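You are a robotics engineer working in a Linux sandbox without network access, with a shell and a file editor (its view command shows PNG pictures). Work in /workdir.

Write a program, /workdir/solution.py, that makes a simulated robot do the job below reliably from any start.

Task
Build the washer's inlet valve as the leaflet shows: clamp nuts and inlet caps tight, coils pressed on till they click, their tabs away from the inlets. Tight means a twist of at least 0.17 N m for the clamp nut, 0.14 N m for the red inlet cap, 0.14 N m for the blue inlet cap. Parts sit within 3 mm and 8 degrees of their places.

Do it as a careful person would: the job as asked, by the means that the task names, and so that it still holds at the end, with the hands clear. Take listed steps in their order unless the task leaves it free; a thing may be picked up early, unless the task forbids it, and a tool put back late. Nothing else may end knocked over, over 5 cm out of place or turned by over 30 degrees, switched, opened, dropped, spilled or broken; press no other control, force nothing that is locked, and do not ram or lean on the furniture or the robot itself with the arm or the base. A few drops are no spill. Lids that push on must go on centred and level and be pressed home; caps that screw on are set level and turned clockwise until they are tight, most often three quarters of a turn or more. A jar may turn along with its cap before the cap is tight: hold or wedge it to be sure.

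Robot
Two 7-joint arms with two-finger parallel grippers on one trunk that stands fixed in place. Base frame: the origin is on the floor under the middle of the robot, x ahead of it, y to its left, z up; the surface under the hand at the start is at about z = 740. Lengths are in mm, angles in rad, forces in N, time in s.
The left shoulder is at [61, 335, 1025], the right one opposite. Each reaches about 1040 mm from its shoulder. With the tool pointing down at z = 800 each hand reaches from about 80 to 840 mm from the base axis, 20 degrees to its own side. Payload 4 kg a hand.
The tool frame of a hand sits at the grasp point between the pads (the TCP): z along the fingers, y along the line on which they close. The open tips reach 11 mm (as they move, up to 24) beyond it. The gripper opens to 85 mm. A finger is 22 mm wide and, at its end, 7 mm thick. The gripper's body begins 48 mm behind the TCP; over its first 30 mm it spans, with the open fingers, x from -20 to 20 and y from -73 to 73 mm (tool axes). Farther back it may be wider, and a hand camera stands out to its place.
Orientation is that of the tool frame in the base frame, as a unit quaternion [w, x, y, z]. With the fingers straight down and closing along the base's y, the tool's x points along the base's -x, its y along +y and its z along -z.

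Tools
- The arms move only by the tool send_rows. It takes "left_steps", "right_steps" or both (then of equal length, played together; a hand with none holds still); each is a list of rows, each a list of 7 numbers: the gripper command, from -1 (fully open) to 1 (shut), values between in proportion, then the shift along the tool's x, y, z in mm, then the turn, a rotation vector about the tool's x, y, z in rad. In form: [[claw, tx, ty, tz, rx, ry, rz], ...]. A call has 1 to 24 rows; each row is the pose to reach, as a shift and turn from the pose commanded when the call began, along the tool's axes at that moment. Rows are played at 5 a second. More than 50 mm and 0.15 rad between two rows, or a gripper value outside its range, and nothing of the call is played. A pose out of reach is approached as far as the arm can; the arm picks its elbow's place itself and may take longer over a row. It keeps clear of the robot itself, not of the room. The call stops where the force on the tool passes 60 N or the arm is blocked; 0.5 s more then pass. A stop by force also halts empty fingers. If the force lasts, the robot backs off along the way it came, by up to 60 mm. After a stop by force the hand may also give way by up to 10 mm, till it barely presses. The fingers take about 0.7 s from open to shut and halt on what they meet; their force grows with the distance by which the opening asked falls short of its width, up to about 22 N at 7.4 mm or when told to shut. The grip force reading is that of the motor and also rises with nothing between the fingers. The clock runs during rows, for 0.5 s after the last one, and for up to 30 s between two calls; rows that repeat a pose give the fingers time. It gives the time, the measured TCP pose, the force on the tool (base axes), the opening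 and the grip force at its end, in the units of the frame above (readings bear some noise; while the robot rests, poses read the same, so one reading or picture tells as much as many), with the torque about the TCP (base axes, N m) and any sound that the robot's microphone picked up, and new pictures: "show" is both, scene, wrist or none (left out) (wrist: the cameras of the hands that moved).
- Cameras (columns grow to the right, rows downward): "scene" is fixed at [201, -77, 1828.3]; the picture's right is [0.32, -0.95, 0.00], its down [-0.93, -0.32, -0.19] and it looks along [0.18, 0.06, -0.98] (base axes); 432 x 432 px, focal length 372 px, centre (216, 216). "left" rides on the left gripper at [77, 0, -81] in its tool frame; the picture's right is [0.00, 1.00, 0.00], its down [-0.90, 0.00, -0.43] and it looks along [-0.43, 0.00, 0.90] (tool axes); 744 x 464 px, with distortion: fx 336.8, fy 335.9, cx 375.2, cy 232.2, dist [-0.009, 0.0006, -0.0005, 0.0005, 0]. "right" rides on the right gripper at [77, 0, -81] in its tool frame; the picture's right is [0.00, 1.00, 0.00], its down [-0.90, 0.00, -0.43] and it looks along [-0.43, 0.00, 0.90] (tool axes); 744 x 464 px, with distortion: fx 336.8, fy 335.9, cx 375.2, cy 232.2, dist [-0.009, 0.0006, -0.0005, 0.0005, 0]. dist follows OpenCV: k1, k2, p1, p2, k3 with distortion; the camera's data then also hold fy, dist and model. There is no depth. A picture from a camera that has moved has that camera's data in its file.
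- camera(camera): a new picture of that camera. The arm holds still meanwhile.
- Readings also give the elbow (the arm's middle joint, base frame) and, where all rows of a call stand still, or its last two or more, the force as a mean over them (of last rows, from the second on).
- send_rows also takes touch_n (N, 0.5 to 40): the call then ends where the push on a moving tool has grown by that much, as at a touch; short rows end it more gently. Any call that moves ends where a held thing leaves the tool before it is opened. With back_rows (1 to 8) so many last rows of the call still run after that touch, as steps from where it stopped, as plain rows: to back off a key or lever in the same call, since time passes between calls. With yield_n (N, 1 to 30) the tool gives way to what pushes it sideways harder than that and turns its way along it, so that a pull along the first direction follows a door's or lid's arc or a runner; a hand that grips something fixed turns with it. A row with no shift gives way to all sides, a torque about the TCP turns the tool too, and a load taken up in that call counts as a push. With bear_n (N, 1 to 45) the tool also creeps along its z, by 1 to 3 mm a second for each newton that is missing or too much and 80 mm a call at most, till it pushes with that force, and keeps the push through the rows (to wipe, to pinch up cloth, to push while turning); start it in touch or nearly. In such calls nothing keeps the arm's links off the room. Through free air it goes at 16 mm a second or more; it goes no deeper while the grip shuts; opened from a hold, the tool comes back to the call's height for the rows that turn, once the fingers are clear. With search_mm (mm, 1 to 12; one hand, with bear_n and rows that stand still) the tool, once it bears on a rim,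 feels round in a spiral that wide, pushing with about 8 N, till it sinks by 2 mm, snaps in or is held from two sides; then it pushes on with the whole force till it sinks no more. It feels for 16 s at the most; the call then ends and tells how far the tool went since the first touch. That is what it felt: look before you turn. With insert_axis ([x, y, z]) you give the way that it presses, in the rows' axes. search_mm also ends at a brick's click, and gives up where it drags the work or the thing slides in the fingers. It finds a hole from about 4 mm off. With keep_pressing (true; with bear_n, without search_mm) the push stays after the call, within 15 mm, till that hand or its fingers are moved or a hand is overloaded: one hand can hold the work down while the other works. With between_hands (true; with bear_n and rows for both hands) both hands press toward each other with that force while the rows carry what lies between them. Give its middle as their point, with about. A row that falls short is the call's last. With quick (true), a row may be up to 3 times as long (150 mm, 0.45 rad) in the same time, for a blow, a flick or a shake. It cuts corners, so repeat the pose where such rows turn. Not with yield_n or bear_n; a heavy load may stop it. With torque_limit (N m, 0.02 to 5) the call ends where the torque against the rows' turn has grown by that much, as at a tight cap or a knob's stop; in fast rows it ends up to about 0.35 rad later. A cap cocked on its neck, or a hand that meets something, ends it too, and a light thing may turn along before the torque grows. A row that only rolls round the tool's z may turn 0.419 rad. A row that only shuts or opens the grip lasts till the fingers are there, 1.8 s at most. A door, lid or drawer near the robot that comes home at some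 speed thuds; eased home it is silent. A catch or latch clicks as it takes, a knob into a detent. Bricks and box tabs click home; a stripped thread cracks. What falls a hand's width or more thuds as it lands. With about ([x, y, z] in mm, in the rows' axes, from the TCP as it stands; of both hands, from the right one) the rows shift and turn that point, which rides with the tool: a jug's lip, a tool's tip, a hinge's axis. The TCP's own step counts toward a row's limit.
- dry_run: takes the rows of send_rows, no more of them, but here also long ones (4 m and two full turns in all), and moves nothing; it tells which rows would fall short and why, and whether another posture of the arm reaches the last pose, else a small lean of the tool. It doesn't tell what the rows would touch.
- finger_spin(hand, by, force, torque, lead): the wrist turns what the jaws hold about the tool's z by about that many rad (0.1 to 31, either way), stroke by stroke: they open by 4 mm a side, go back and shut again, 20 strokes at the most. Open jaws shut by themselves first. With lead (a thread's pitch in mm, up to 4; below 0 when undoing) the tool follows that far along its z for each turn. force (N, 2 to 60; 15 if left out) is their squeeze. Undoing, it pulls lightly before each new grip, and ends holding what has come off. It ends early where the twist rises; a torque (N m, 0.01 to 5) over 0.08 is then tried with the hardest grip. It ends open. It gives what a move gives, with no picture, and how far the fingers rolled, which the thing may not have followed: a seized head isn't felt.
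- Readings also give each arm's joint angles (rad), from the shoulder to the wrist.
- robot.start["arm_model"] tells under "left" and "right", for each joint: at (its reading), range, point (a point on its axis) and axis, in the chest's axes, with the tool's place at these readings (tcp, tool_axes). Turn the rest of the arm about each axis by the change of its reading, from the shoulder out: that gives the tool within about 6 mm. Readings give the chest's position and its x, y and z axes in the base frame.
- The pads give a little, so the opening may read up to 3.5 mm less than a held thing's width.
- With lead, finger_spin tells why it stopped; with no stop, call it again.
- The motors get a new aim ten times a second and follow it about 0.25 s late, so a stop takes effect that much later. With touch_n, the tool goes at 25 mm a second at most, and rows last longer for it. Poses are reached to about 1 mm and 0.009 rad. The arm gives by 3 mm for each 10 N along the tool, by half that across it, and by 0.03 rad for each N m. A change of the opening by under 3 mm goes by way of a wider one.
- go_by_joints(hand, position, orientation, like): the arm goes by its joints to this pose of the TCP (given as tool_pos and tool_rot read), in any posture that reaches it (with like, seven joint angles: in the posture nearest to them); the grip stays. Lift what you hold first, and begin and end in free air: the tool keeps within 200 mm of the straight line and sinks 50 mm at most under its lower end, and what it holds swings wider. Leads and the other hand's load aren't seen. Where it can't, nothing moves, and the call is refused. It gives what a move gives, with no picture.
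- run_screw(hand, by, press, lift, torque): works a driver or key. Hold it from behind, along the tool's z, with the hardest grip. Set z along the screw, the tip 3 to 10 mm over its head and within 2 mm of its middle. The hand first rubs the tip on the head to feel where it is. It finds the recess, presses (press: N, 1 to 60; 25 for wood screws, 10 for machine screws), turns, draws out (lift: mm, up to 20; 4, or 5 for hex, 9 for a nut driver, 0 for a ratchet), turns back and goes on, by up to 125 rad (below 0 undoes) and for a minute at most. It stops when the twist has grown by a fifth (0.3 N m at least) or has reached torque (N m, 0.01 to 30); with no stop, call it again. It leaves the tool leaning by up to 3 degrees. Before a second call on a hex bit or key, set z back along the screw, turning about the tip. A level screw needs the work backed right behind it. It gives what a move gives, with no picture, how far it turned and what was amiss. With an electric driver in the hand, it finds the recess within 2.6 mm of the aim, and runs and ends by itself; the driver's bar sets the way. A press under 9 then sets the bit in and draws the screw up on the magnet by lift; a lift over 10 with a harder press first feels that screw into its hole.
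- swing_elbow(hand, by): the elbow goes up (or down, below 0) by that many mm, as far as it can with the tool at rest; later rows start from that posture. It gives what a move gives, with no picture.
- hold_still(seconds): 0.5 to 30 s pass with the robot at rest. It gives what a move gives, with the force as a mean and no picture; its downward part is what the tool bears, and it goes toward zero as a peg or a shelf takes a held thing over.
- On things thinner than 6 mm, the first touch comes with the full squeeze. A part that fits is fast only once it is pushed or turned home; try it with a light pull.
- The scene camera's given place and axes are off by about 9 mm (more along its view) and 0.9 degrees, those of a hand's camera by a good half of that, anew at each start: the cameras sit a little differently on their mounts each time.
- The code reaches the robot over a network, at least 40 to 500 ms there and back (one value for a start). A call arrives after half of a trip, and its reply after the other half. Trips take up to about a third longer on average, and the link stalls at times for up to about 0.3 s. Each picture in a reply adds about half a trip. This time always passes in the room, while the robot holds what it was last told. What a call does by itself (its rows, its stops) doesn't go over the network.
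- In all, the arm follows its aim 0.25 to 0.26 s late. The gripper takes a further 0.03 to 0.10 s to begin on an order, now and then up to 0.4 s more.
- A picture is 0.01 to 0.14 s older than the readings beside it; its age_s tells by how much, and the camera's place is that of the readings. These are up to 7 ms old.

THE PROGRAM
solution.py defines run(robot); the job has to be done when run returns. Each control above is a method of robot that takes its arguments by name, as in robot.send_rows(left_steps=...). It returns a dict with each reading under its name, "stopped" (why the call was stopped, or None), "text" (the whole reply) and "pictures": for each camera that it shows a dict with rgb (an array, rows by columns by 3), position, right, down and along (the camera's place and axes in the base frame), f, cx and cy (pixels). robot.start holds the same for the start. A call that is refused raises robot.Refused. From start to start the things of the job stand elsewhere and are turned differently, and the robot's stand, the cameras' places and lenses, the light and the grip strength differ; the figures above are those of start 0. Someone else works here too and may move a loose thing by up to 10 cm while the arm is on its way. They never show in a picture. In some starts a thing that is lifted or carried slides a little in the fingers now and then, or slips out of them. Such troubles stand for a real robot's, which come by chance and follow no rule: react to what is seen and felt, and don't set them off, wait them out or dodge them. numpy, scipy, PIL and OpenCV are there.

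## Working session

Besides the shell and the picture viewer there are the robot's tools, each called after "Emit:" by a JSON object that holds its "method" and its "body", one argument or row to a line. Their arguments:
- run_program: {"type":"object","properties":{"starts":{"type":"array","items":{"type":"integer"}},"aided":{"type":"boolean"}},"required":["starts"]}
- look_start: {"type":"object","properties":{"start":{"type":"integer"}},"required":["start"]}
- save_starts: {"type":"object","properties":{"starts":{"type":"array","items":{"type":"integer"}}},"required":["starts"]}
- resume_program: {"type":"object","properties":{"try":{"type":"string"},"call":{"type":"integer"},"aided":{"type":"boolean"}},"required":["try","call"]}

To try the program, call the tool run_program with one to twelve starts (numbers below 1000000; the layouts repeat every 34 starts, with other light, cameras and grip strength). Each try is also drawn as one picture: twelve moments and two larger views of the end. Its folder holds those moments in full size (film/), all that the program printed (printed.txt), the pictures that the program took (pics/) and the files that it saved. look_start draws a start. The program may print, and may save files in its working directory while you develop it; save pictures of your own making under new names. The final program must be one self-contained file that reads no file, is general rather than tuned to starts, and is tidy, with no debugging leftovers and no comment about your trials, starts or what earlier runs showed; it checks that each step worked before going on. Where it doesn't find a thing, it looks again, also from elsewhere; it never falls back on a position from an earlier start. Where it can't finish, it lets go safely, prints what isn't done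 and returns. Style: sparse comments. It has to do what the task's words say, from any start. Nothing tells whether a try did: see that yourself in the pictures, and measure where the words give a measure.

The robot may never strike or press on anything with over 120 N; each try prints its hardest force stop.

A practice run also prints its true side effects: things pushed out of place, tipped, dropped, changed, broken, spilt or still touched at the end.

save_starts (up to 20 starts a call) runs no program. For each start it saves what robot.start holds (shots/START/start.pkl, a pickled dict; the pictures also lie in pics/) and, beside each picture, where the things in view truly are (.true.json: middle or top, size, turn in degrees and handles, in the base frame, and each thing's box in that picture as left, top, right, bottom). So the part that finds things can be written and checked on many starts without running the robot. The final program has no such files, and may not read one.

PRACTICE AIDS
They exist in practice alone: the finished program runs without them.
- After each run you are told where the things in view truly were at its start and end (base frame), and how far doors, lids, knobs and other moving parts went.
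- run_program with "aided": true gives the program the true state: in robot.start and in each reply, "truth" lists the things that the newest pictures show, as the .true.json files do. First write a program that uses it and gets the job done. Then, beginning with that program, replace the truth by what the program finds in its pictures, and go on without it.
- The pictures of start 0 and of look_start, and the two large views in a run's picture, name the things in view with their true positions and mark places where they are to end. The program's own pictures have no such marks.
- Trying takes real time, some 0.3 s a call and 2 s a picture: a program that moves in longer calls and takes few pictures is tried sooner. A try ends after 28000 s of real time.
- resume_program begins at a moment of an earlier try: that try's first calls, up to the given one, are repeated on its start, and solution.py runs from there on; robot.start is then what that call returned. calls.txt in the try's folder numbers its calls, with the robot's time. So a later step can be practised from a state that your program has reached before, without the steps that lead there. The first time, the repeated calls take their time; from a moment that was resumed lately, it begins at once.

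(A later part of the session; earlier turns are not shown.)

```bash
cd /workdir/dev && cat shapes.py && cat view.py
```

```text
from geom import *  #DEV

# The valve's frame: origin on the mat under the middle of the base plate, x from the inlets
# toward the chambers, y toward the hot side.
ROW_X, INLET_X = 24.1, -33.9
CHAMBER_Y, INLET_Y, STUD_Y = 48.0, 40.0, 95.0
BASE_HALF, BASE_TOP = (64.3, 119.6), 13.8
TABLE_Z, TABLE_FRONT, TABLE_LEFT = -12.0, -236.0, 439.0


def valve_body():
    top = BASE_TOP
    solids = [Box((-BASE_HALF[0], BASE_HALF[0]), (-BASE_HALF[1], BASE_HALF[1]), (1.3, top), SLATE),
              Lathe([(10.5, -48, WHITE), (10.5, 48, WHITE)], (ROW_X, 0, 26), Y)]
    for side, colour in ((1, RED), (0, GREEN), (-1, BLUE)):
        solids += [Lathe([(16.5, top, WHITE), (16.5, 43.3, WHITE), (13.4, 43.3, WHITE), (13.4, 40.1, WHITE),
                          (3.7, 40.1, BLACK), (0, 40.1, BLACK)], (ROW_X, side * CHAMBER_Y, 0)),
                   Lathe([(5.3, 24, colour), (5.3, 62.1, colour), (0, 62.1, colour)],
                         (0, side * CHAMBER_Y, 23.6), X)]
    for side, colour in ((1, RED), (-1, BLUE)):
        solids += [Lathe([(17, top, colour), (17, 30.7, colour), (12.4, 30.7, WHITE), (12.4, 44.8, WHITE),
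                          (9.4, 44.8, WHITE), (9.4, 30.7, WHITE), (0, 30.7, WHITE)], (INLET_X, side * INLET_Y, 0)),
                   Lathe([(7.7, -22, WHITE), (7.7, 24, WHITE)], (0, side * INLET_Y, 23.2), X),
                   Lathe([(8.9, top, STEEL), (8.9, 54.8, STEEL), (2.5, 54.8, STEEL), (2.5, 70, STEEL),
                          (0, 70, STEEL)], (ROW_X, side * STUD_Y, 0)),
                   Box((-40, -27.6), (side * 65, side * 99.3), (top, top + 0.1), WHITE)]
        solids += [Lathe([(3.4, top + 0.6, WHITE), (0, top + 0.6, WHITE)], (x, side * 111.2, 0)) for x in (-56, 56)]
    return solids


VALVE = valve_body()

BOARD = [Box((-195, 103.3), (-349.6, 349.6), (TABLE_Z, -0.1), WOOD), Box((-192.6, 100.9), (-347.2, 347.2), (-1, 0), MAT)]
RINGS = [Lathe([(9.2, 0, WOOD), (9.2, 6.5, WOOD), (4.4, 6.5, WOOD), (4.4, 0, WOOD)], (-46, y, 0)) for y in (174, 242, 310)]
LEAFLET = [Box((0, 150), (-212, 212), (0, 300), WHITE)]
LEAFLET_RIM = [Box((-7, 150), (-219, 219), (-5, 300), WHITE)]


def leaflet_pose(x, y, yaw):
    return Pose((x, y, TABLE_Z), spin(yaw) @ turn(Y * np.radians(30)))


def ground(points):
    on_board = ((points[..., :2] >= BOARD[0].low[:2]) & (points[..., :2] <= BOARD[0].high[:2])).all(-1)
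    return np.where(on_board, 0.0, TABLE_Z)
from shapes import *  #DEV


# ---------------------------------------------------------------- pictures

CAMERA = Pose((77, 0, -81), np.array([[0, 1, 0], [-0.90259, 0, -0.43051], [-0.43051, 0, 0.90259]]).T)


def tip_reach(gap):
    return np.sqrt(57.15 ** 2 - (gap / 2 - 5.2) ** 2) - 32.5


@functools.lru_cache(2)
def straightening(fx, fy, cx, cy, dist, size):
    K = np.array([[fx, 0, cx], [0, fy, cy], [0, 0, 1]])
    return cv2.initUndistortRectifyMap(K, np.array(dist), None, K, size, cv2.CV_16SC2)


def sample(image, uv):
    flat = np.ascontiguousarray(uv, np.float32).reshape(-1, uv.shape[-2], 2)
    out = cv2.remap(image, flat, None, cv2.INTER_LINEAR, borderMode=cv2.BORDER_CONSTANT)
    return out.reshape(uv.shape[:-1] + image.shape[2:])


def finger_hulls(gap):
    y, z = gap / 2, tip_reach(gap)
    pad = lattice((-11, 11), (y, y + 7.5), (z - 38, z))
    backing = lattice((-11, 11), (y + 2, y + 14), (z - 44, z - 6))
    links = np.vstack([lattice((-20, 20), (y, y + 32), (z - 50, z - 37)), lattice((-20, 20), (0, 73), (-70, -50))])
    return [hull * [1, side, 1] for hull in (pad, backing, links) for side in (1, -1)]


class View:
    """A hand camera's picture with the distortion taken out."""

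    def __init__(self, picture, gap):
        self.f = np.array([picture['f'], picture.get('fy', picture['f'])])
        self.c = np.array([picture['cx'], picture['cy']])
        self.size = picture['rgb'].shape[1::-1]
        maps = straightening(*self.f, *self.c, tuple(picture.get('dist', np.zeros(5))), self.size)
        self.rgb = cv2.remap(picture['rgb'], *maps, cv2.INTER_CUBIC, borderMode=cv2.BORDER_REPLICATE)
        U, _, V = np.linalg.svd(np.array([picture['right'], picture['down'], picture['along']]).T)
        self.given, self.gap = Pose(picture['position'], U @ V), gap

    def place(self, tool, mount, margin=3):
        """Sets where the picture was taken from, and masks the fingers."""
        self.tool, self.pose = tool, tool @ mount
        self.free = np.zeros(self.size[::-1], np.uint8)
        self.free[3:-3, 3:-3] = 1
        for hull in finger_hulls(self.gap):
            corners = cv2.convexHull(np.int32(self.project(hull, mount).clip(-9000, 9000)))
            cv2.fillConvexPoly(self.free, corners, 0)
            cv2.polylines(self.free, [corners], True, 0, 2 * margin)
        return self

    def project(self, points, pose=None):
        q = (pose or self.pose).local(points)
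        return q[..., :2] / np.maximum(q[..., 2:], 1) * self.f + self.c

    def rays(self, uv):
        q = (uv - self.c) / self.f
        return unit(np.concatenate([q, np.ones_like(q[..., :1])], -1)) @ self.pose.R.T

    def sees(self, points):
        return sample(self.free, self.project(np.atleast_2d(points))) > 0

    def match(self, points, tangents, reach):
        """For each edge point: the nearest clear edge in the picture, its normal and its weight."""
        uv = self.project(points)
        along = unit(self.project(points + 0.1 * tangents) - uv)
        normal = along[:, ::-1] * [1, -1]
        steps = np.arange(-reach - 2, reach + 2.1, 0.5)
        line = uv[:, None] + steps[:, None] * normal[:, None]
        profile = sum(sample(self.rgb, line + d * along[:, None]).astype(np.float32) for d in (-1.2, -0.4, 0.4, 1.2)) / 4
        profile = (profile[:, :-2] + 2 * profile[:, 1:-1] + profile[:, 2:]) / 4
        slope = np.linalg.norm(profile[:, 2:] - profile[:, :-2], axis=2) / (profile.mean((1, 2))[:, None] + 25)
        steps, before, here, after = steps[3:-3], slope[:, :-2], slope[:, 1:-1], slope[:, 2:]
        merit = np.sqrt(here) * np.exp(-0.5 * (steps / (0.6 * reach)) ** 2) * (here >= before) * (here > after)
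        best = np.arange(len(uv)), merit.argmax(1)
        before, here, after = before[best], here[best], after[best]
        offset = steps[best[1]] + 0.25 * np.clip((before - after) / np.minimum(before - 2 * here + after, -1e-9), -1, 1)
        weight = (merit[best] > 0) * np.clip((here - 0.02) / 0.08, 0, 1) * self.sees(points)
        return uv + offset[:, None] * normal, normal, weight


class Edges:
    """The edges of some solids, paired with those that a picture shows near them."""

    def __init__(self, view, solids, pose, reach, step, screens=()):
        eye = view.pose.p
        points, tangents, marked = outline(solids, pose.local(eye), step)
        seen, sight = view.sees(pose(points)), pose(points) - eye
        for others, place in screens:
            seen &= cast(others, place.local(eye), unit(sight) @ place.R)[0] > np.linalg.norm(sight, axis=1) - 2
        seen[0] = True
        self.view, self.points, self.worth = view, points[seen], 0.4 + 0.6 * marked[seen]
        self.found, self.normal, weight = view.match(pose(self.points), tangents[seen] @ pose.R.T, reach)
        self.weight = weight * self.worth

    def misses(self, pose, camera=None):
        return ((self.view.project(pose(self.points), camera) - self.found) * self.normal).sum(1)


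# ---------------------------------------------------------------- the valve and the leaflet

PAINT = np.full((16, 3), 100.0)
PAINT[[SLATE, WHITE, RED, BLUE, GREEN, MAT, TABLE, BLACK]] = [
    (70, 72, 80), (170, 165, 155), (140, 30, 30), (30, 60, 120), (50, 120, 60), (85, 105, 130), (115, 118, 110), (40, 40, 40)]


def valve_pattern(eye, step):
    rays = unit(lattice(np.arange(-80, 81, step), np.arange(-135, 136, step), [BASE_TOP]) - eye)
    depth, material = cast(VALVE, eye, rays)
    depth = np.where(material < 0, -eye[2] / rays[:, 2], depth)
    return eye + depth[:, None] * rays, np.where(material < 0, MAT, material)


def placed(points, tries, z):
    """The points shifted and turned by each row (x, y, yaw) of tries."""
    points, tries = np.float32(points), np.float32(tries)
    c, s = np.cos(np.radians(tries[:, 2:3])), np.sin(np.radians(tries[:, 2:3]))
    x, y = points[:, 0], points[:, 1]
    return np.stack([tries[:, :1] + c * x - s * y, tries[:, 1:2] + s * x + c * y, z + points[:, 2] + 0 * c], -1)


def likeness(view, blur):
    """A function that correlates the picture's colours at some places with those of given materials."""
    image = np.dstack([cv2.GaussianBlur(np.log(view.rgb + np.float32(15)), (0, 0), blur), view.free])

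    def score(places, materials):
        seen = sample(image, view.project(places))
        weight = seen[..., 3:]
        a, b = (c - (c * weight).sum(1, keepdims=True) / (weight.sum(1, keepdims=True) + 1e-3)
                for c in (seen[..., :3], np.float32(np.log(PAINT[materials] + 15))))
        a, b = (c - 0.6 * c.mean(2, keepdims=True) for c in (a, b))
        aa, bb, ab = ((c * weight).sum((1, 2)) for c in (a * a, b * b, a * b))
        return ab / np.sqrt(aa * bb + 1e-3) * np.sqrt(weight.mean((1, 2)))
    return score


def find_pattern(views, points, materials, z, tries, spread):
    """The (x, y, yaw) at which a pattern best fits the views, and how well."""
    def scores(blur):
        scorers = [likeness(view, blur) for view in views]
        return lambda rows: sum(score(placed(points, rows, z), materials) for score in scorers) / len(views)
    score = scores(5)
    coarse = np.concatenate([score(tries[i:i + 400]) for i in range(0, len(tries), 400)])
    del score
    return climb(scores(3), tries[coarse.argmax()], spread)


def find_valve(views, z):
    tries = lattice(np.arange(320, 780, 14), np.arange(-260, 300, 14), np.arange(-40, 41, 10))
    (x, y, yaw), score = find_pattern(views, *valve_pattern(5000 * Z, 11), z, tries, (8, 8, 5))
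    return Pose((x, y, z), spin(yaw)), score


def calibrate(views, mount, rough):
    """Corrects the valve's frame and the camera's mount together. Also gives the share of edges that fit."""
    x = np.zeros(10)
    if rough:
        patterns = [(view, likeness(view, 2.5), *valve_pattern(view.pose.p, 7)) for view in views]
        x[[0, 1, 3, 4, 5, 6]] = climb(lambda rows: sum(
            score(placed(points, rows, 0) - (rows[:, 3:] @ view.pose.R.T)[:, None], materials)
            for view, score, points, materials in patterns), np.zeros(6), (5, 5, 1.5, 4, 4, 6), 10, 64)[0]
    for reach in (6, 4, 3, 2, 2) if rough else (4, 2, 2):
        for view in views:
            view.pose = view.tool @ mount.nudged(x[4:])
        edges = [Edges(view, solids, Pose(x[:3], spin(x[3])), reach, step)
                 for view in views for solids, step in ((VALVE, 4), (BOARD + RINGS, 8))]

        def misses(x):
            valve, camera = Pose(x[:3], spin(x[3])), mount.nudged(x[4:])
            return np.concatenate([e.misses(valve, e.view.tool @ camera) for e in edges])
        x = least_squares(misses, x, np.concatenate([e.weight for e in edges]), reach / 3,
                          np.array([0.01, 0.01, 0.1, 0.01, 0.04, 0.04, 0.04, 4, 4, 4]))
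    fit = np.concatenate([e.weight for e in edges]) @ np.exp(-misses(x) ** 2) / sum(e.worth.sum() for e in edges)
    return Pose(x[:3], spin(x[3])), mount.nudged(x[4:]), fit


def find_leaflet(views):
    """Finds the sheet by the three dark drawings along its foot."""
    sheet = lattice([0], np.arange(-205, 206, 10), np.arange(4, 100, 10))
    y, z = sheet[:, 1:].T
    ink = np.select([(abs(y + 125) < 65) & (abs(z - 45) < 36), np.hypot((y - 26) / 58, (z - 42 - 0.2 * (y - 26)) / 28) < 1,
                     np.hypot((y - 152) / 44, (z - 40) / 24) < 1], [SLATE, SLATE, STEEL], WHITE)
    front = lattice((-6, -16), np.arange(-220, 221, 10), [0])
    points, materials = np.vstack([sheet @ leaflet_pose(0, 0, 0).R.T, front]), np.r_[ink, np.full(len(front), TABLE)]
    tries = lattice(np.arange(130, 330, 12), np.arange(-180, 181, 15), np.arange(-28, 29, 4))
    place, score = find_pattern(views, points, materials, TABLE_Z, tries, (7, 9, 3))
    for reach in (5, 3):
        edges = [Edges(view, LEAFLET, leaflet_pose(*place), reach, 8) for view in views]
        weights = np.concatenate([e.weight * (e.points[:, 0] < 1) for e in edges])
        place = place + least_squares(lambda x: np.concatenate([e.misses(leaflet_pose(*place + x)) for e in edges]),
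                                      np.zeros(3), weights, reach / 3, np.ones(3))
    return leaflet_pose(*place), score
```

```bash
cd /workdir/dev && cat parts.py && cat arm.py && cat room.py
```

```text
from shapes import *  #DEV


# ---------------------------------------------------------------- parts

EDGE_WORTH = 4.0


class Kind:
    """A sort of loose part. Its frame has the origin in the middle of its foot and z up, as it is fitted.

    bands are the (radius, bottom, top) stretches that the fingers may hold; for fitting they hold the first,
    with their tips at the height 'tips'. 'lying' is the tilt at which the part rests on its side.
    """

    def __init__(self, name, colour, solids, bands=(), tips=0, lying=90, turned=True):
        self.name, self.colour, self.solids, self.turned = name, colour, solids, turned
        self.bands, self.tips, self.lying = bands, tips, lying
        self.pieces = [solid.edges(1e3 * X, 5)[0] for solid in solids]
        self.skin = np.vstack(self.pieces)
        self.hull = self.skin[ConvexHull(self.skin).vertices]
        self.middle = self.skin[:, 2].max() / 2 * Z
        self.radius = np.linalg.norm(self.skin - self.middle, axis=1).max()
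        self.looks, self.body = {}, self if turned else Kind(name, colour, solids[:1])

    def samples(self, eye, faces, edges):
        """Rows (point, tangent, material, weight) that sample the faces and then the edges seen from the eye."""
        R, count = along_axis(unit(self.middle - eye)), 200
        for _ in range(2):
            k = np.arange(count) + 0.5
            disc = 1.05 * self.radius * np.sqrt(k / count)[:, None] * np.c_[np.cos(2.39996 * k), np.sin(2.39996 * k), 0 * k]
            rays = unit(self.middle + disc @ R.T - eye)
            depth, material = cast(self.solids, eye, rays)
            hit, area = material >= 0, np.pi * (1.05 * self.radius) ** 2 / count
            count = int(count * faces / max(hit.sum(), 4))
        points, tangents, marked = outline(self.solids, eye, self.radius * 8 / edges)
        length = self.radius * 8 / edges * np.linalg.norm(np.cross(tangents, R[:, 2]), axis=1)
        rows = [np.c_[eye + depth[hit, None] * rays[hit], 0 * rays[hit], material[hit], np.full(hit.sum(), area)],
                np.c_[points, tangents, 0 * length, EDGE_WORTH * length * (0.5 + 0.5 * marked)]]
        rows = np.vstack([some[np.linspace(0, len(some) - 1, n).round().astype(int)] * np.r_[np.ones(7), len(some) / n]
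                          for some, n in zip(rows, (faces, edges))])
        rows[:, :3] -= self.middle
        return np.float32(rows)

    def look(self, polar, azimuth):
        if (polar, azimuth) not in self.looks:
            eye = self.middle + (170 + 4 * self.radius) * (spin(azimuth) @ turn(Y * np.radians(polar)))[:, 2]
            self.looks[polar, azimuth] = self.samples(eye, *[90 if self.turned else 150] * 2)
        return self.looks[polar, azimuth]


def coil(name, colour):
    body = Lathe([(6.8, 0, STEEL), (14.7, 0, colour), (14.7, 25.9, STEEL), (6.8, 25.9, colour), (6.8, 0, colour)])
    spades = [Box((19, 26.8), (y - 0.4, y + 0.4), (14.5, 20.8), BRASS) for y in (-4, 4)]
    return Kind(name, colour, [body, Box((12.8, 19), (-7.1, 7.1), (13.3, 23.3), colour), *spades],
                [(15, 2, 24)], 8, turned=False)


def cap(name, colour):
    return Kind(name, colour, [Lathe([(0, 28, colour), (14, 28, colour), (14, 0, colour), (16.7, 0, colour),
                                      (16.7, 32, LID), (0, 32, LID)])], [(17.2, 1, 31)], 19)


def plate():
    holes = [Lathe([(r, 12.05, BLACK), (0, 12.05, BLACK)], (0, y, 0))
             for y, r in ((0, 7), (CHAMBER_Y, 7), (-CHAMBER_Y, 7), (STUD_Y, 3.5), (-STUD_Y, 3.5))]
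    flanges = [Box((side * 18, side * 20.4), (-108, 108), (0, 9), MIRROR) for side in (1, -1)]
    return Kind('retainer plate', STEEL, [Box((-20.4, 20.4), (-108, 108), (9, 12), STEEL), *flanges, *holes],
                [(20.4, 0, 12)], 2, turned=False)


DIAPHRAGM = Kind('diaphragm', BLACK, [Lathe([
    (0, 0, BLACK), (11.8, 0, BLACK), (11.8, 11.1, BLACK), (9.2, 11.1, WHITE), (5.8, 11.1, BLACK), (5.8, 5, MIRROR),
    (0, 5, MIRROR)])], [(11.9, 0, 11)], 4.7)
PLUNGER = Kind('plunger', GLINT, [Lathe([
    (0, 0.4, GLINT), (3.9, 0.4, MIRROR), (3.9, 24.4, GLINT), (0, 24.4, GLINT)])], [(4, 1, 24)], 10)
GUIDE = Kind('plunger guide', CREAM, [Lathe([
    (0, 8.8, CREAM), (13.4, 8.8, CREAM), (13.4, 0, CREAM), (16.4, 0, CREAM), (16.4, 11.2, CREAM), (6.5, 11.2, CREAM),
    (6.5, 43.3, CREAM), (0, 43.3, CREAM)])], [(6.5, 12, 42), (16.4, 0, 11)], 20, 107)
NUT = Kind('clamp nut', BRASS, [Lathe([
    (3.2, 0, BRASS), (6.9, 0, BRASS), (6.9, 10.2, BRASS), (12.4, 10.2, BRASS), (12.4, 19.5, BRASS), (3.2, 19.5, BLACK),
    (3.2, 0, BLACK)])], [(12.4, 10.2, 19.5), (6.9, 0, 10)], 8)
SCREEN = Kind('filter screen', YELLOW, [Lathe([
    (0, 0, MIRROR), (8.8, 0, MIRROR), (8.8, 10.9, YELLOW), (11.4, 10.9, YELLOW), (11.4, 12.8, YELLOW),
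    (3.4, 12.8, YELLOW), (3.4, 24, YELLOW), (0, 24, YELLOW)])], [(3.4, 13, 24), (8.8, 0, 10.5)], 15, 77)
PLATE = plate()
RED_COIL, GREEN_COIL, BLUE_COIL = coil('red coil', RED), coil('green coil', GREEN), coil('blue coil', BLUE)
RED_CAP, BLUE_CAP = cap('red inlet cap', RED), cap('blue inlet cap', BLUE)
KINDS = [PLATE, GREEN_COIL, RED_CAP, RED_COIL, BLUE_CAP, BLUE_COIL, GUIDE, SCREEN, NUT, DIAPHRAGM, PLUNGER]


class Part:
    """A part at a pose. score, fit and lead (over the same part upside down) tell how well pictures bear it out."""

    def __init__(self, kind, pose, score=0.0, fit=0.0):
        self.kind, self.pose, self.score, self.fit, self.lead = kind, pose, score, fit, 0.0
        self.centre = pose(kind.middle)


def leaflet_steps():
    """The parts at their places, in the leaflet's order."""
    rows = [(kind, ROW_X, y, z) for kind, z in ((DIAPHRAGM, 40.1), (PLUNGER, 45.6), (GUIDE, 43.5))
            for y in (CHAMBER_Y, 0, -CHAMBER_Y)]
    rows += [(PLATE, ROW_X, 0, 46.2), (NUT, ROW_X, STUD_Y, 58.1), (NUT, ROW_X, -STUD_Y, 58.1),
             (RED_COIL, ROW_X, CHAMBER_Y, 58.5), (GREEN_COIL, ROW_X, 0, 58.5), (BLUE_COIL, ROW_X, -CHAMBER_Y, 58.5),
             (SCREEN, INLET_X, INLET_Y, 33.8), (SCREEN, INLET_X, -INLET_Y, 33.8),
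             (RED_CAP, INLET_X, INLET_Y, 31.8), (BLUE_CAP, INLET_X, -INLET_Y, 31.8)]
    return [Part(kind, Pose(place)) for kind, *place in rows]


SEATS = leaflet_steps()
# For what is screwed on: the thread's lead, how far over its seat the thread takes, and the torque to ask for.
THREADS = {NUT: (1.0, 6.6, 0.24), RED_CAP: (2.0, 4.7, 0.21), BLUE_CAP: (2.0, 4.7, 0.21)}
COILS = (RED_COIL, GREEN_COIL, BLUE_COIL)
from view import *  #DEV


# ---------------------------------------------------------------- arms

UPPER_ARM, FOREARM, WRIST = 420.9, 314.4, 309.4


def facing(yaw, pitch=0.0):
    """Tool axes: fingers down, camera on the robot's side at yaw 0; pitch lowers the camera."""
    return spin(yaw) @ turn(-Y * np.radians(pitch)) @ DOWN


def lean_and_yaw(R):
    lean = unit(np.array([R[1, 2], -R[0, 2], 0])) * np.arccos(np.clip(-R[2, 2], -1, 1))
    return lean, heading(-(turn(-lean) @ R)[:, 0])


class Arm:
    """One arm. Its poses are told in self.frame, which becomes the valve's once that is found."""

    def __init__(self, robot, name):
        self.robot, self.name = robot, name
        self.side = 1 if name == 'left' else -1
        chest = Pose(robot.start['chest position'], np.array(robot.start['chest axes']).T)
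        self.shoulder = self.shoulder_in_base = chest(robot.start['arm_model'][name]['point'][1])
        self.frame, self.mount, self.biases = Pose(), CAMERA, []
        self.opening = 85.0
        self.note(robot.start)

    def note(self, reply):
        def read(key):
            return np.array(reply[f'{self.name}_{key}'], float)
        self.reading = Pose(read('tool_pos'), Rotation.from_quat(np.roll(read('tool_rot'), -1)).as_matrix())
        self.pose = self.frame.inverse() @ self.reading
        self.force, self.gap, self.joints = read('contact_force'), float(read('finger_gap')), read('joint angles')
        return reply

    def reframe(self, change):
        self.frame, self.pose = self.frame @ change, change.inverse() @ self.pose
        self.shoulder = self.frame.local(self.shoulder_in_base)

    def situate(self, view):
        tool = (view.given @ CAMERA.inverse()).moved(-np.mean(self.biases[:8], 0))
        return view.place(self.frame.inverse() @ tool, self.mount, 16 if self.mount is CAMERA else 3)

    def look(self, picture=None):
        """Takes a picture. The camera's place is steadier than the tool's reading, but for a fixed offset."""
        view = View(picture or self.robot.camera(camera=self.name)['pictures'][self.name], self.gap)
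        self.biases.append(view.given.p - self.reading(CAMERA.p))
        self.pose = self.situate(view).tool
        return view

    def posture(self, pose):
        """Joint angles that give this pose with the elbow up, or None beyond the arm's length."""
        wrist = pose.p - WRIST * pose.axis - self.shoulder
        span = np.linalg.norm(wrist)
        if not 262 < span < UPPER_ARM + FOREARM - 8:
            return None
        lift = np.arccos(wrist[2] / span) - np.arccos((UPPER_ARM ** 2 + span ** 2 - FOREARM ** 2) / (2 * UPPER_ARM * span))
        bend = np.arccos((span ** 2 - UPPER_ARM ** 2 - FOREARM ** 2) / (2 * UPPER_ARM * FOREARM))
        R = (spin(heading(wrist)) @ turn(Y * (lift + bend))).T @ pose.R
        k = 1 if R[0, 2] >= 0 else -1
        return np.array([-self.side * np.radians(heading(self.frame.R @ wrist)), lift, 0, bend,
                         self.side * np.arctan2(k * R[1, 2], k * R[0, 2]), k * np.arccos(np.clip(R[2, 2], -1, 1)),
                         self.side * np.arctan2(k * R[2, 1], -k * R[2, 0]) % (2 * np.pi) - np.pi])

    def bearing(self, pose):
        return heading(pose.p - WRIST * pose.axis - self.shoulder)

    def roll(self, pose):
        """Where the pose lies in the wrist's one turn, 0 to 360 degrees."""
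        return self.side * (lean_and_yaw(pose.R)[1] - self.bearing(pose)) % 360

    def reaches(self, pose):
        joints = self.posture(pose)
        return joints is not None and abs(joints[5]) < 1.95 and abs(joints[0]) < 1.6 and 12 < self.roll(pose) < 348

    def path(self, start, goal, step=45.0, swing=0.135):
        ends = [np.r_[e.p, lean_and_yaw(e.R)[0], np.radians(self.bearing(e) + self.side * self.roll(e))]
                for e in (start, goal)]
        if abs(ends[1][6] - ends[0][6]) > 6:
            ends[1][6] -= 2 * np.pi * np.sign(ends[1][6] - ends[0][6])
        change = ends[1] - ends[0]
        count = max(np.linalg.norm(change[:3]) / step, (np.linalg.norm(change[3:6]) + abs(change[6])) / swing, 1)
        return [Pose(x[:3], turn(x[3:6]) @ turn(Z * x[6]) @ DOWN)
                for x in np.linspace(*ends, int(np.ceil(count)) + 1)[1:]]

    def rows(self, start, poses):
        rows, last = [], np.zeros(3)
        for pose in poses:
            vector = turn_between(start.R, pose.R)
            last = min(vector, vector - 2 * np.pi * unit(vector), key=lambda v: np.linalg.norm(v - last))
            rows.append([1 - 2 * float(self.opening) / 85, *start.local(pose.p).tolist(), *last.tolist()])
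        return {f'{self.name}_steps': rows}

    def can_play(self, poses):
        few = poses[::-(len(poses) // 20 + 1)][::-1]
        try:
            return 'fall short' not in self.robot.dry_run(**self.rows(self.pose, few))['text']
        except self.robot.Refused:
            return False

    def play(self, poses, **options):
        start, reply = self.pose, None
        for i in range(0, len(poses), 22):
            reply = self.note(self.robot.send_rows(**self.rows(start, poses[i:i + 22]), **options))
            if reply['stopped']:
                break
            start = poses[i:i + 22][-1]
        return reply

    def go(self, goal, step=45.0, **options):
        return self.play(self.path(self.pose, goal, step), **options)

    def grip(self, opening):
        self.opening = np.clip(opening, 0, 85)
        return self.play([self.pose])

    def straighten(self):
        """Brings the elbow up and unwinds the joints, the tool ending where it is."""
        like = self.posture(self.pose)
        if like is not None and np.abs(like - self.joints)[:6].max() > 0.6:
            rotation = np.roll(Rotation.from_matrix(self.reading.R).as_quat(), 1)
            self.note(self.robot.go_by_joints(hand=self.name, position=self.reading.p.tolist(),
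                                              orientation=rotation.tolist(), like=like.tolist()))
from arm import *  #DEV


# ---------------------------------------------------------------- keeping clear

CELL, CORNER, CELLS = 2.0, np.array([-340.0, -620.0]), (410, 620)
LOOSE_TOP = 46.0


def crate(xs, ys, zs, step):
    """Points on the faces of a box."""
    axes = [np.linspace(*ends, int((ends[1] - ends[0]) / step) + 2) for ends in (xs, ys, zs)]
    points = lattice(*axes)
    return points[((points == points[0]) | (points == points[-1])).any(1)]


@functools.lru_cache(64)
def hand_points(narrow, wide):
    """Points on the fingers while they close from one gap to the other, and on the rest of the hand."""
    y, tip = wide / 2, tip_reach(narrow)
    fingers = np.vstack([crate((-11, 11), (narrow / 2, y + 7), (tip - 12, tip), 4),
                         crate((-11, 11), (y + 2, y + 13), (tip - 38, tip - 6), 6)])
    links = np.vstack([crate((-20, 20), (y, y + 31), (tip - 52, tip - 38), 12), crate((-20, 20), (0, 73), (-90, -62), 14)])
    barrel = np.array([(r * np.cos(a), r * np.sin(a), z) for a in np.radians(np.arange(0, 360, 24))
                       for r, z in ((25, -50), (38, -100), (40, -130), (46, -170), (46, -220), (50, -270), (55, -330))])
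    rest = [links, links * [1, -1, 1], barrel, crate((-54, -30), (-19, 19), (-122, -82), 14),
            crate((66, 101), (-14, 14), (-115, -78), 14), crate((38, 78), (-46, 46), (-172, -150), 20)]
    return np.vstack([fingers, fingers * [1, -1, 1]]), np.vstack(rest)


def cells(points):
    index = np.clip(np.rint((points[..., :2] - CORNER) / CELL).astype(int), 0, np.array(CELLS) - 1)
    return index[..., 0], index[..., 1]


def stamp(heights, solids, pose, radius):
    """Raises a height map to the top of some solids."""
    low, high = cells(pose.p - radius), cells(pose.p + radius)
    window = heights[low[0]:high[0] + 1, low[1]:high[1] + 1]
    spots = CORNER + CELL * lattice(np.arange(low[0], high[0] + 1), np.arange(low[1], high[1] + 1))
    eye = pose.p + 3e4 * Z
    rays = unit(np.c_[spots, np.zeros(len(spots))] - eye)
    depth = np.concatenate([cast(solids, pose.local(eye), rays[i:i + 8000] @ pose.R)[0] for i in range(0, len(rays), 8000)])
    np.maximum(window, (eye[2] + depth * rays[:, 2]).reshape(window.shape), out=window)


def fixed_heights(leaflet):
    heights = np.full(CELLS, TABLE_Z, np.float32)
    stamp(heights, BOARD + RINGS, Pose(), 360)
    stamp(heights, VALVE, Pose(), 125)
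    if leaflet:
        stamp(heights, LEAFLET, leaflet, 340)
    else:
        heights[:] = np.maximum(heights, (1.73 * (CORNER[0] + CELL * np.arange(CELLS[0]) - 130))[:, None].clip(max=260))
    return heights


class Room:
    """How high things stand around the valve, widened by several margins."""

    def __init__(self, heights):
        self.maps = {margin: cv2.dilate(heights, cv2.getStructuringElement(cv2.MORPH_ELLIPSE, (margin + 1,) * 2))
                     for margin in (0, 2, 4, 8)}
        self.maps[16] = np.maximum(cv2.dilate(heights, np.ones((17, 17), np.uint8)), LOOSE_TOP)

    def above(self, points, margin):
        return (points[..., 2] - self.maps[margin][cells(points)]).min()

    def spare(self, pose, narrow, wide):
        """The widest margin that the hand keeps at a pose; below 0 if it would touch something."""
        fingers, rest = (pose(points) for points in hand_points(round(narrow), round(wide)))
        if self.above(rest, 4) < 4:
            return -1
        for margin in (8, 4, 2, 0):
            if self.above(fingers, margin) > 0.6:
                return min(margin, 8 if self.above(rest, 8) > 10 else 2)
        return -1

    def headroom(self, pose, gap, load=()):
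        """The height of the hand and its load over all that may stand beneath."""
        fingers, rest = hand_points(round(gap), round(gap))
        return self.above(pose(np.vstack([fingers[::5], rest, *load])), 16)

    def route(self, arm, goal, load=()):
        """Poses that lead up, across and down to the goal, or None."""
        gap = min(max(arm.opening, arm.gap), 85)
        start = arm.pose
        ends = [end.moved(Z * max(0, 14 - self.headroom(end, gap, load))) for end in (start, goal)]
        for draw, lift in ((0, 0), (0, 25), (0, 50), (60, 30), (0, 90), (120, 60), (-80, 60), (-160, 120), (60, 160)):
            stops = [ends[0], ends[1]]
            if lift:
                direct = arm.path(*ends, step=20)
                stops[1:1] = [pose.moved(lift * Z + draw * unit((arm.shoulder - pose.p) * [1, 1, 0]))
                              for pose in (direct[len(direct) // 5], direct[len(direct) * 4 // 5])]
            legs = list(zip(stops, stops[1:]))
            checks = [pose for leg in legs for pose in arm.path(*leg, step=20)]
            if all(self.headroom(pose, gap, load) > 10 for pose in checks) and all(
                    arm.posture(pose) is not None for pose in checks):
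                poses = [pose for leg in legs for pose in arm.path(*leg)]
                if ends[0].p[2] > start.p[2]:
                    poses = arm.path(start, ends[0], 20) + [ends[0]] + poses
                if ends[1].p[2] > goal.p[2]:
                    poses += [ends[1]] * 2 + arm.path(ends[1], goal, 15)
                if arm.can_play(poses):
                    return poses
        return None
```

```bash
cd /workdir/dev && cat clues.py && cat exp2.py
```

```text
from view import *  #DEV
from parts import *  #DEV


# ---------------------------------------------------------------- what stands out from the table

TONES = np.float32([[1 / 3, 1 / 3, 1 / 3], [1, 0, -1], [-0.5, 1, -0.5]])
GROUND_TONE = {MAT: (0.0, -0.29, 0.015), TABLE: (0.08, 0.02, 0.035)}
# Lightness and its spread, hue, saturation and its spread, and the spread across the hue.
COLOURS = {RED: (-0.55, 0.5, -25, 0.85, 0.3, 0.1), GREEN: (-0.6, 0.5, 108, 0.45, 0.15, 0.14),
           BLUE: (-0.5, 0.5, 182, 0.8, 0.2, 0.045), YELLOW: (0.03, 0.25, 20.5, 1.2, 0.3, 0.04),
           BRASS: (-0.25, 0.45, 17.7, 0.9, 0.33, 0.04), CREAM: (0.28, 0.28, 15.5, 0.32, 0.08, 0.025),
           WHITE: (0.52, 0.2, 30, 0.02, 0.07, 0.025), BLACK: (-1.0, 0.36, 0, 0.0, 0.14, 0.035),
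           STEEL: (0.38, 0.25, 0, 0.01, 0.1, 0.03), MIRROR: (-0.15, 0.4, 0, -0.1, 0.2, 0.035)}
COVERED, SEAM = WHITE, WOOD


def on_table(points):
    x, y = points[..., 0], points[..., 1]
    return (x > TABLE_FRONT) & (x < 330) & (y < TABLE_LEFT) & (y > np.maximum(-520, 0.93 * x - 655))


def half_rays(view):
    shape = view.size[1] // 2, view.size[0] // 2
    return view.rays(lattice(*map(np.arange, shape))[:, ::-1] * 2 + 0.5), shape


def backdrop(view, things):
    """For every other pixel, the ground that should show there."""
    eye, (rays, shape) = view.pose.p, half_rays(view)
    depth = (TABLE_Z - eye[2]) / np.minimum(rays[:, 2], -1e-3)
    label = np.where(on_table(eye + depth[:, None] * rays), TABLE, COVERED)
    for solids, pose in things:
        o, d = pose.local(eye), rays @ pose.R
        corners = np.vstack([solid.edges(o, 6)[0] for solid in solids])
        near = np.flatnonzero(Box(*zip(corners.min(0) - 1, corners.max(0) + 1), 0).cast(o, d)[0] < np.inf)
        t, material = cast(solids, o, d[near])
        hit = t < depth[near]
        label[near[hit]], depth[near[hit]] = material[hit], t[hit]
    label = np.uint8(label.reshape(shape))
    covered = cv2.dilate(np.uint8((label < SLATE) | (view.free[::2, ::2] == 0)), np.ones((3, 3), np.uint8))
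    label[cv2.morphologyEx(label, cv2.MORPH_GRADIENT, np.ones((3, 3), np.uint8)) > 0] = SEAM
    label[covered > 0] = COVERED
    return label


def tones(rgb):
    return np.log(rgb + np.float32(12)) @ TONES.T


def smooth(image, weight, sigma):
    small = cv2.resize(np.dstack([image * weight[..., None], weight]), None, fx=0.25, fy=0.25, interpolation=cv2.INTER_AREA)
    total = sum(share * cv2.GaussianBlur(small, (0, 0), sigma * k / 4) for k, share in ((1, 1), (3, 0.03), (12, 1e-3)))
    total += 1e-5 * small.mean((0, 1))
    return cv2.resize(total[..., :3] / np.maximum(total[..., 3:], 1e-12), image.shape[1::-1])


def bell(tone, centre, spreads):
    return np.exp(-0.5 * (((tone - np.float32(centre)) / np.float32(spreads)) ** 2).sum(-1))


def study(view, leaflet):
    """Notes the ground in a view, and the light and colour cast that its bare stretches tell."""
    label = backdrop(view, [(BOARD, Pose()), (RINGS, Pose()), (VALVE, Pose()), (LEAFLET_RIM, leaflet)])
    excess = tones(cv2.resize(view.rgb, label.shape[::-1], interpolation=cv2.INTER_AREA))
    for material, own in GROUND_TONE.items():
        excess[label == material] -= np.float32(own)
    bare = np.float32(label >= MAT) + np.float32(1e-4)
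    light = np.median(excess[bare >= bare.max()], 0)
    for sigma, spreads in ((40, (0.3, 0.06, 0.04)), (20, (0.15, 0.05, 0.03)), (10, (0.1, 0.04, 0.025))):
        weight = bare * (bell(excess, light, spreads) + 1e-6)
        light = smooth(excess, weight, sigma)
    for material in (MAT, TABLE):
        own = weight * (label == material)
        if own.sum() > 200:
            light[label == material] = smooth(excess, own, 8)[label == material]
    view.label, view.light = label, np.float16(light)
    view.slate = np.median((excess - light)[label == SLATE], 0) if (label == SLATE).any() else np.zeros(3)
    return view


def covered(view, parts):
    """The view, with what known parts hide left out of its ground."""
    view = copy.copy(view)
    view.label = view.label.copy()
    for part in parts:
        for piece in part.kind.pieces:
            corners = cv2.convexHull(np.int32(np.rint(view.project(part.pose(piece)).clip(-4000, 4000) / 2)))
            cv2.fillConvexPoly(view.label, corners, COVERED)
            cv2.polylines(view.label, [corners], True, COVERED, 2)
    return view


def evidence(tone, label, slate, materials, scale):
    """For each material: 1 where a pixel looks like it, -1 where like the ground, 0 where neither or unknown."""
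    bare = np.zeros(label.shape, np.float32)
    for material, own in GROUND_TONE.items():
        here = label == material
        bare[here] = (4 * bell(tone[here], own, (0.06, 0.035, 0.025)) +
                      0.7 * bell(tone[here], np.add(own, (-0.15, 0.01, 0)), (0.22, 0.05, 0.025)))
    bare[label == SLATE] = 3 * bell(tone[label == SLATE], slate - (0.1, 0, 0), (0.25, 0.07, 0.03))
    bare[label == SEAM] = 1.5 * bell(tone[label == SEAM], (0, 0.05, 0.04), (0.3, 0.25, 0.05))

    def shown(material):
        lightness = np.ascontiguousarray(tone[..., 0])
        if material == LID:
            slope = np.hypot(*np.gradient(cv2.GaussianBlur(lightness, (0, 0), scale))) * scale
            colour = np.max([shown(RED), shown(BLUE), 0.8 * shown(STEEL)], 0)
            return colour + 0.5 * colour.clip(0) * np.tanh((0.012 - slope) / 0.005)
        if material == GLINT:
            plain = np.float32((label != COVERED) & (label != SEAM)) + 1e-4
            around = cv2.GaussianBlur(lightness * plain, (0, 0), 3 * scale) / cv2.GaussianBlur(plain, (0, 0), 3 * scale)
            glint = cv2.GaussianBlur((lightness - around).clip(0) * plain, (0, 0), scale)
            return np.tanh((glint * bell(tone[..., 1:], (-0.05, 0.01), (0.3, 0.08)) - 0.025) / 0.04) * plain
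        light, light_spread, hue, saturation, *spreads = COLOURS[material]
        like = bell(tone @ np.float32(turn(X * np.radians(hue))), (light, saturation, 0), (light_spread, *spreads)) ** 0.7
        return ((like - bare) / (like + bare + 0.06)).clip(-0.4 if material == MIRROR else -1) * (label != COVERED)
    return np.array([shown(material) for material in materials])


def ridges(tone, label, scale):
    """For six directions: how clear an edge runs that way."""
    tone = cv2.GaussianBlur(tone, (0, 0), 0.7)
    gx, gy = (cv2.Sobel(tone, -1, *order, scale=scale / 8) for order in ((1, 0), (0, 1)))
    maps = np.array([np.linalg.norm(gy * np.cos(a) - gx * np.sin(a), axis=2) for a in np.radians(np.arange(0, 180, 30))])
    usual = cv2.GaussianBlur(np.float32(maps.max(0)), (0, 0), 3 * scale)
    return np.tanh((maps - 0.5 * maps.max(0) - 0.4 * usual - 0.003) / (0.3 * usual + 0.01)).clip(-0.4) * (label != COVERED) * (label != SEAM)


# ---------------------------------------------------------------- finding parts

def clearance(points):
    """Signed distance to the table, the board and the valve's base."""
    distance = points[..., 2] - TABLE_Z
    for box in (BOARD[0], VALVE[0]):
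        out = np.abs(points - (box.low + box.high) / 2) - (box.high - box.low) / 2
        distance = np.minimum(distance, np.linalg.norm(out.clip(0), axis=-1) + out.max(-1).clip(max=0))
    return distance


DISC = np.array([spot for spot in lattice(*[np.arange(-3, 4) / 5] * 2, [0]) if spot @ spot < 0.45])
ALL_TURNS = np.array([spin(137.508 * i) @ turn(Y * np.arccos(z)) for i, z in enumerate(np.linspace(1, -1, 400))])


class Site:
    """What some views show about one spot, for trying poses of parts against."""

    def __init__(self, views, centre, radius=46.0, size=116):
        self.size = size
        ring = centre + radius / 3 * np.array([X, Y, -X, -Y, Z, 0 * Z])
        merit = [view.sees(ring).mean() ** 2 / np.linalg.norm(view.pose.p - centre) for view in views]
        self.views = [views[i] for i in np.argsort(merit)[::-1][:6] if merit[i] > max(0.3 * max(merit), 1 / 1500)]
        self.centre, self.cameras, self.maps, self.known = centre, [], [], []
        self.scale = self.size / 2 / radius
        grid = lattice(*[np.arange(self.size) - self.size / 2 + 0.5] * 2, [0])[:, [1, 0, 2]] / self.scale
        for view in self.views:
            R = along_axis(unit(centre - view.pose.p))
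            uv = np.float32(view.project(centre + grid @ R.T)).reshape(self.size, self.size, 2)
            label = cv2.remap(view.label, uv / 2 - 0.25, None, cv2.INTER_NEAREST, borderValue=COVERED)
            tone = tones(sample(view.rgb, uv)) - sample(np.float32(view.light), uv / 2 - 0.25)
            maps = np.vstack([evidence(tone, label, view.slate, range(SLATE), self.scale), ridges(tone, label, self.scale)])
            self.maps.append(np.float32([cv2.GaussianBlur(m, (0, 0), 0.8) for m in maps]))
            self.known.append(label != COVERED)
            self.cameras.append((Pose(view.pose.p, R), float(self.scale * np.linalg.norm(centre - view.pose.p))))

    def read(self, index, rows, centres, Rs):
        """What one view tells of sample rows at many poses, and where in it they fall."""
        camera, f = self.cameras[index]
        A = np.float32(np.swapaxes(Rs, 1, 2) @ camera.R)
        q = rows[..., :3] @ A + np.float32(camera.local(centres))[:, None]
        u, v = ((q[..., i] / q[..., 2] * f + self.size / 2).astype(np.int32).clip(0, self.size - 1) for i in (0, 1))
        layer, half = rows[..., 6].astype(np.int32), rows.shape[1] // 2
        t = rows[:, half:, 3:6] @ A
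        layer[:, half:] = SLATE + (np.arctan2(t[..., 1], t[..., 0]) * (6 / np.pi) + 6.5).astype(np.int32) % 6
        return (self.maps[index].take((layer * self.size + v) * self.size + u) * rows[..., 7]).sum(1), (v, u)

    def scores(self, kind, centres, Rs):
        total = 0
        for index, (camera, _) in enumerate(self.cameras):
            eye = unit(np.einsum('pi,pij->pj', camera.p - centres, Rs))
            step = 6 if kind.turned else 15
            polar = step * np.rint(np.degrees(np.arccos(eye[:, 2].clip(-1, 1))) / step)
            azimuth = 0 if kind.turned else 30 * np.rint(np.degrees(np.arctan2(eye[:, 1], eye[:, 0])) / 30) % 360
            sides, which = np.unique(polar * 360 + azimuth, return_inverse=True)
            rows = np.array([kind.look(*divmod(side, 360)) for side in sides])[which]
            total += self.read(index, rows, centres, along_axis(Rs[:, :, 2], camera.p - centres) if kind.turned else Rs)[0]
        return total

    def polish(self, kind, centre, R, spread):
        def poses(x):
            return centre + x[:, :3], R @ Rotation.from_rotvec(np.radians(x[:, 3:])).as_matrix()
        x, score = climb(lambda x: grounded(kind, self.scores(kind, *poses(x)), *poses(x)), np.zeros(6), spread, 5, 48)
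        return score, *(a[0] for a in poses(x[None]))

    def judge(self, kind, pose, reaches=(3, 2)):
        """The part at about this pose, fitted to its edges and scored closely."""
        pose = refine(kind, pose, self.views, reaches)[0]
        place, total, most = (pose(kind.middle)[None], pose.R[None]), 0, 20
        for index, view in enumerate(self.views):
            rows = kind.samples(pose.local(view.pose.p), 400, 400)[None]
            score, pixels = self.read(index, rows, *place)
            total, most = total + score, most + (self.known[index][pixels] * rows[..., 7]).sum()
        total = grounded(kind, total, *place)[0]
        return Part(kind, pose, total / len(self.views), total / most)

    def search(self, kind):
        """The part of this kind that fits best here."""
        axes = [(0, 0), (180, 0)] + [(tilt, yaw) for tilt in (25, 50, 75, 90, 107, 140) for yaw in range(0, 360, 30)]
        turns = np.array([spin(yaw) @ turn(Y * np.radians(tilt)) for tilt, yaw in axes])
        lift = -((kind.hull - kind.middle) @ turns[:, 2].T).min(0)
        spots = self.centre + DISC * kind.radius
        spots[:, 2] = ground(spots)
        spots = np.vstack([spots, spots[spots[:, 2] > spots[:, 2].min()] * [1, 1, 0] + spots[:, 2].min() * Z])
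        rough = np.array([self.scores(kind.body, spots + h * Z, np.tile(R, (len(spots), 1, 1))) for R, h in zip(turns, lift)])
        spread = np.array([2, 2, 2.5, 8, 8, 0])
        found = [self.polish(kind.body, spots[rough[i].argmax()] + lift[i] * Z, turns[i], spread)
                 for i in {0, *distinct(turns, rough.max(1), 3)}]
        centre = max(found, key=lambda f: f[0])[1]
        rough = self.scores(kind.body, np.tile(centre, (len(ALL_TURNS), 1)), ALL_TURNS)
        found += [self.polish(kind.body, centre, ALL_TURNS[i], spread * 0.7) for i in distinct(ALL_TURNS, rough, 4)]
        scores, centres, turns = map(np.array, zip(*found))
        best = max((self.judge(kind.body, centred(kind, centres[i], turns[i])) for i in distinct(turns, scores, 3, 12)),
                   key=lambda part: part.score)
        parts = [best] if kind.turned else []
        for flip in (DOWN,) if kind.turned else (DOWN, np.eye(3)):
            rolls = np.array([best.pose.R @ flip @ spin(roll) for roll in range(0, 1 if kind.turned else 360, 10)])
            R = rolls[self.scores(kind, np.tile(best.centre, (len(rolls), 1)), rolls).argmax()]
            parts.append(self.judge(kind, centred(kind, *self.polish(kind, best.centre, R, spread / 3)[1:])))
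        parts.sort(key=lambda part: -part.score)
        parts[0].lead = parts[0].score - parts[1].score
        return parts[0]


def distinct(turns, scores, count, apart=35):
    chosen = []
    for i in np.argsort(-scores):
        if len(chosen) < count and all(angle(turns[i, :, 2], turns[j, :, 2]) > apart for j in chosen):
            chosen.append(i)
    return chosen


def centred(kind, centre, R):
    return Pose(centre - R @ kind.middle, R)


def grounded(kind, scores, centres, Rs):
    """Scores, less a share for parts that hover over the ground or sink into it."""
    gap = clearance(centres[:, None] + (kind.hull - kind.middle) @ np.swapaxes(Rs, 1, 2)).min(1)
    return scores - np.abs(scores) * 0.03 * (np.abs(gap) - 1).clip(0, 15)


def votes(views, spots, colours):
    """For each colour: how well the views agree that something of it is at each spot."""
    total, count = np.zeros((len(colours),) + spots.shape[:-1], np.float32), np.zeros(spots.shape[:-1], np.float32)
    for view in views:
        tone = tones(cv2.resize(view.rgb, view.label.shape[::-1], interpolation=cv2.INTER_AREA)) - view.light
        uv = np.float32(view.project(spots) / 2 - 0.25)
        weight = np.float32(220 / np.linalg.norm(spots - view.pose.p, axis=-1)) ** 2
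        count += weight * sample(np.float32(view.label != COVERED), uv)
        for layer, image in zip(total, evidence(tone, view.label, view.slate, colours, 0.7)):
            layer += weight * sample(cv2.GaussianBlur(np.float32(image), (0, 0), 0.8), uv)
    return dict(zip(colours, (total - 0.3) / (count + 0.5)))


def refine(kind, pose, views, reaches, screens=(), pivot=None, firmness=None):
    """Fits a part's edges to those in the views by moving it about a pivot. Also gives the share that fits."""
    views, share = [view for view in views if view.sees(pose(kind.hull)).mean() > 0.15], 0.0
    firmness = np.array(firmness or (1, 1, 1, 0.1, 0.1, 1e6 if kind.turned else 0.1))
    for reach in reaches if views else ():
        edges = [Edges(view, kind.solids, pose, reach, 1 + kind.radius / 30, screens) for view in views]
        about = pivot or pose @ Pose(kind.middle)
        own = about.inverse() @ pose

        def misses(x):
            return np.concatenate([e.misses(about.nudged(x) @ own) for e in edges])
        weights = np.concatenate([e.weight for e in edges])
        x = least_squares(misses, np.zeros(6), weights, reach / 3, firmness)
        pose, share = about.nudged(x) @ own, weights @ np.exp(-0.5 * misses(x) ** 2) / sum(e.worth.sum() for e in edges)
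    return pose, share


def plate_at(views, spots, vote):
    """The plate, from the largest patch of steel."""
    count, labels, stats, _ = cv2.connectedComponentsWithStats(cv2.morphologyEx(
        np.uint8(vote > 0.1), cv2.MORPH_CLOSE, np.ones((5, 5), np.uint8)))
    if count < 2:
        return []
    patch = spots[labels == 1 + stats[1:, cv2.CC_STAT_AREA].argmax()]
    centre = patch.mean(0)
    R = along_axis(Z, np.cross(np.linalg.eigh(np.cov((patch - centre).T * [[1], [1], [0]] + 1e-3 * np.eye(3, len(patch))))[1][:, 2], Z))
    site = Site(views, centre, 150, 208)
    found = [site.polish(PLATE, centre * [1, 1, 0] + z * Z, R @ turn(Y * np.radians(tilt)), (5, 8, 4, 1.5, 8, 2))
             for tilt, z in ((0, 6), (0, -6), (18, 1), (-18, 1), (180, 6))]
    _, centre, R = site.polish(PLATE, *max(found, key=lambda f: f[0])[1:], (1.5, 2, 2, 0.5, 4, 0.6))
    return [site.judge(PLATE, centred(PLATE, centre, R), (4, 3, 2))]


def locate(views, wanted, known=()):
    """The best few parts of each wanted kind (kind: count) that the views show, but for the known ones."""
    spots = lattice(np.arange(-240, 240, 2.5), np.arange(-480, 445, 2.5), [0]).reshape(192, -1, 3)
    spots[..., 2] = ground(spots)
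    layers = np.float32([spots + height * Z for height in (5, 12, 24)])
    found, fresh = [], list(known)
    for stage in ([PLATE], KINDS[1:7], KINDS[7:10], [PLUNGER]):
        views = [covered(view, fresh) for view in views]
        kinds, fresh, guesses = [kind for kind in stage if wanted.get(kind)], [], []
        vote = votes(views, layers, list({kind.colour for kind in kinds})) if kinds else {}
        for kind in kinds:
            best = vote[kind.colour].max(0)
            if kind is PLATE:
                guesses += plate_at(views, spots, best)
                continue
            best = cv2.GaussianBlur(best, (0, 0), 0.5 if kind is PLUNGER else 2)
            peaks = np.flatnonzero((best == cv2.dilate(best, np.ones((9, 9), np.uint8))) & (best > (-0.3 if kind is PLUNGER else -0.15)))
            for peak in peaks[np.argsort(-best.flat[peaks])][:wanted[kind] + (6 if kind is PLUNGER else 3)]:
                site = Site(views, spots.reshape(-1, 3)[peak] + kind.middle)
                if site.views:
                    guesses.append(site.search(kind))
        for part in sorted(guesses, key=lambda part: -part.score):
            part.why = 'full' if sum(other.kind is part.kind for other in fresh) >= wanted[part.kind] else 'overlap' if any(  #DEV
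                np.linalg.norm(other.centre - part.centre) < 18 for other in fresh) else 'weak'  #DEV
            REJECTS.append(part)  #DEV
            if (part.fit > 0.12 and sum(other.kind is part.kind for other in fresh) < wanted[part.kind]
                    and all(np.linalg.norm(other.centre - part.centre) > 18 for other in fresh)):
                fresh.append(part)
        found += fresh
    return found
REJECTS = []  #DEV
from room import *  #DEV
import pickle,time
np.set_printoptions(precision=2,suppress=True,linewidth=200)
def viewpoints(arm,room,target,distance):
    out=[]
    for yaw in range(0,360,30):
        for pitch in (-25,-5,15,30):
            R=facing(yaw,pitch); pose=Pose(target-R@(CAMERA.axis*distance+CAMERA.p),R)
            if arm.reaches(pose) and room.headroom(pose,85)>14: out.append(pose)
    return out
def visit(arm,room,poses):
    for pose in poses:
        r=room.route(arm,pose)
        if r:
            arm.play(r)
            e=np.linalg.norm(arm.pose.p-pose.p)
            if e>5: print('off',e)
            return arm.look()
        print('no route',pose.p,lean_and_yaw(pose.R))
def run(robot):
    arms=[Arm(robot,h) for h in ('left','right')]; t=time.process_time()
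    first=[a.look(robot.start['pictures'][a.name]) for a in arms]
    frame,score=find_valve(first,752); print(frame.p,heading(frame.R[:,0]),score,time.process_time()-t)
    park=lambda a: Pose(a.frame.local([340,a.side*470,1060]),facing(a.side*90))
    for a in arms:
        a.reframe(frame); a.go(park(a)); a.straighten(); print(a.joints)
    room=Room(fixed_heights(None)); LOG={}
    for a,v0 in zip(arms,first):
        V=[]; c=viewpoints(a,room,np.array([0,0,25.]),215)
        for roll in (50,130,220,300):
            want=(-5,15,-5,15)[len(V)]
            V.append(visit(a,room,sorted(c,key=lambda p:abs(a.roll(p)-roll)+abs(np.degrees(np.arcsin(-p.R[2,0]))-want))[:6]))
        V=[a.situate(v) for v in V]; t=time.process_time()
        ch,a.mount,fit=calibrate(V,a.mount,True); a.reframe(ch); print(a.name,a.frame.p,heading(a.frame.R[:,0]),CAMERA.local(a.mount.p),np.degrees(turn_between(CAMERA.R,a.mount.R)),fit,time.process_time()-t)
        S=[]
        for i,y in enumerate((-30,100,230,360)):
            for x in (40,-130)[::(-1)**i]:
                c=[Pose(np.array([x-d,a.side*y,225+h])-facing(a.side*90,p)@CAMERA.p,facing(a.side*90,p)) for d in (0,40,-40) for h in (0,50) for p in (-15,0)]
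                S.append(visit(a,room,[p for p in c if a.reaches(p) and room.headroom(p,85)>14][:4]))
        a.play(room.route(a,park(a)))
        A=[a.situate(v) for v in V+S if v]; t=time.process_time()
        ch,a.mount,fit=calibrate(A,a.mount,False); a.reframe(ch); print(a.name,a.frame.p,heading(a.frame.R[:,0]),CAMERA.local(a.mount.p),np.degrees(turn_between(CAMERA.R,a.mount.R)),fit,time.process_time()-t,len(A))
        A=[a.situate(v) for v in [v0]+A]
        LOG[a.name]=dict(frame=(a.frame.p,a.frame.R),mount=(a.mount.p,a.mount.R),views=[dict(png=cv2.imencode('.png',v.rgb)[1],f=v.f,c=v.c,gap=v.gap,tool=(v.tool.p,v.tool.R)) for v in A])
    pickle.dump(LOG,open('survey.pkl','wb'))
    import resource; print('MB',resource.getrusage(0).ru_maxrss//1000)
```

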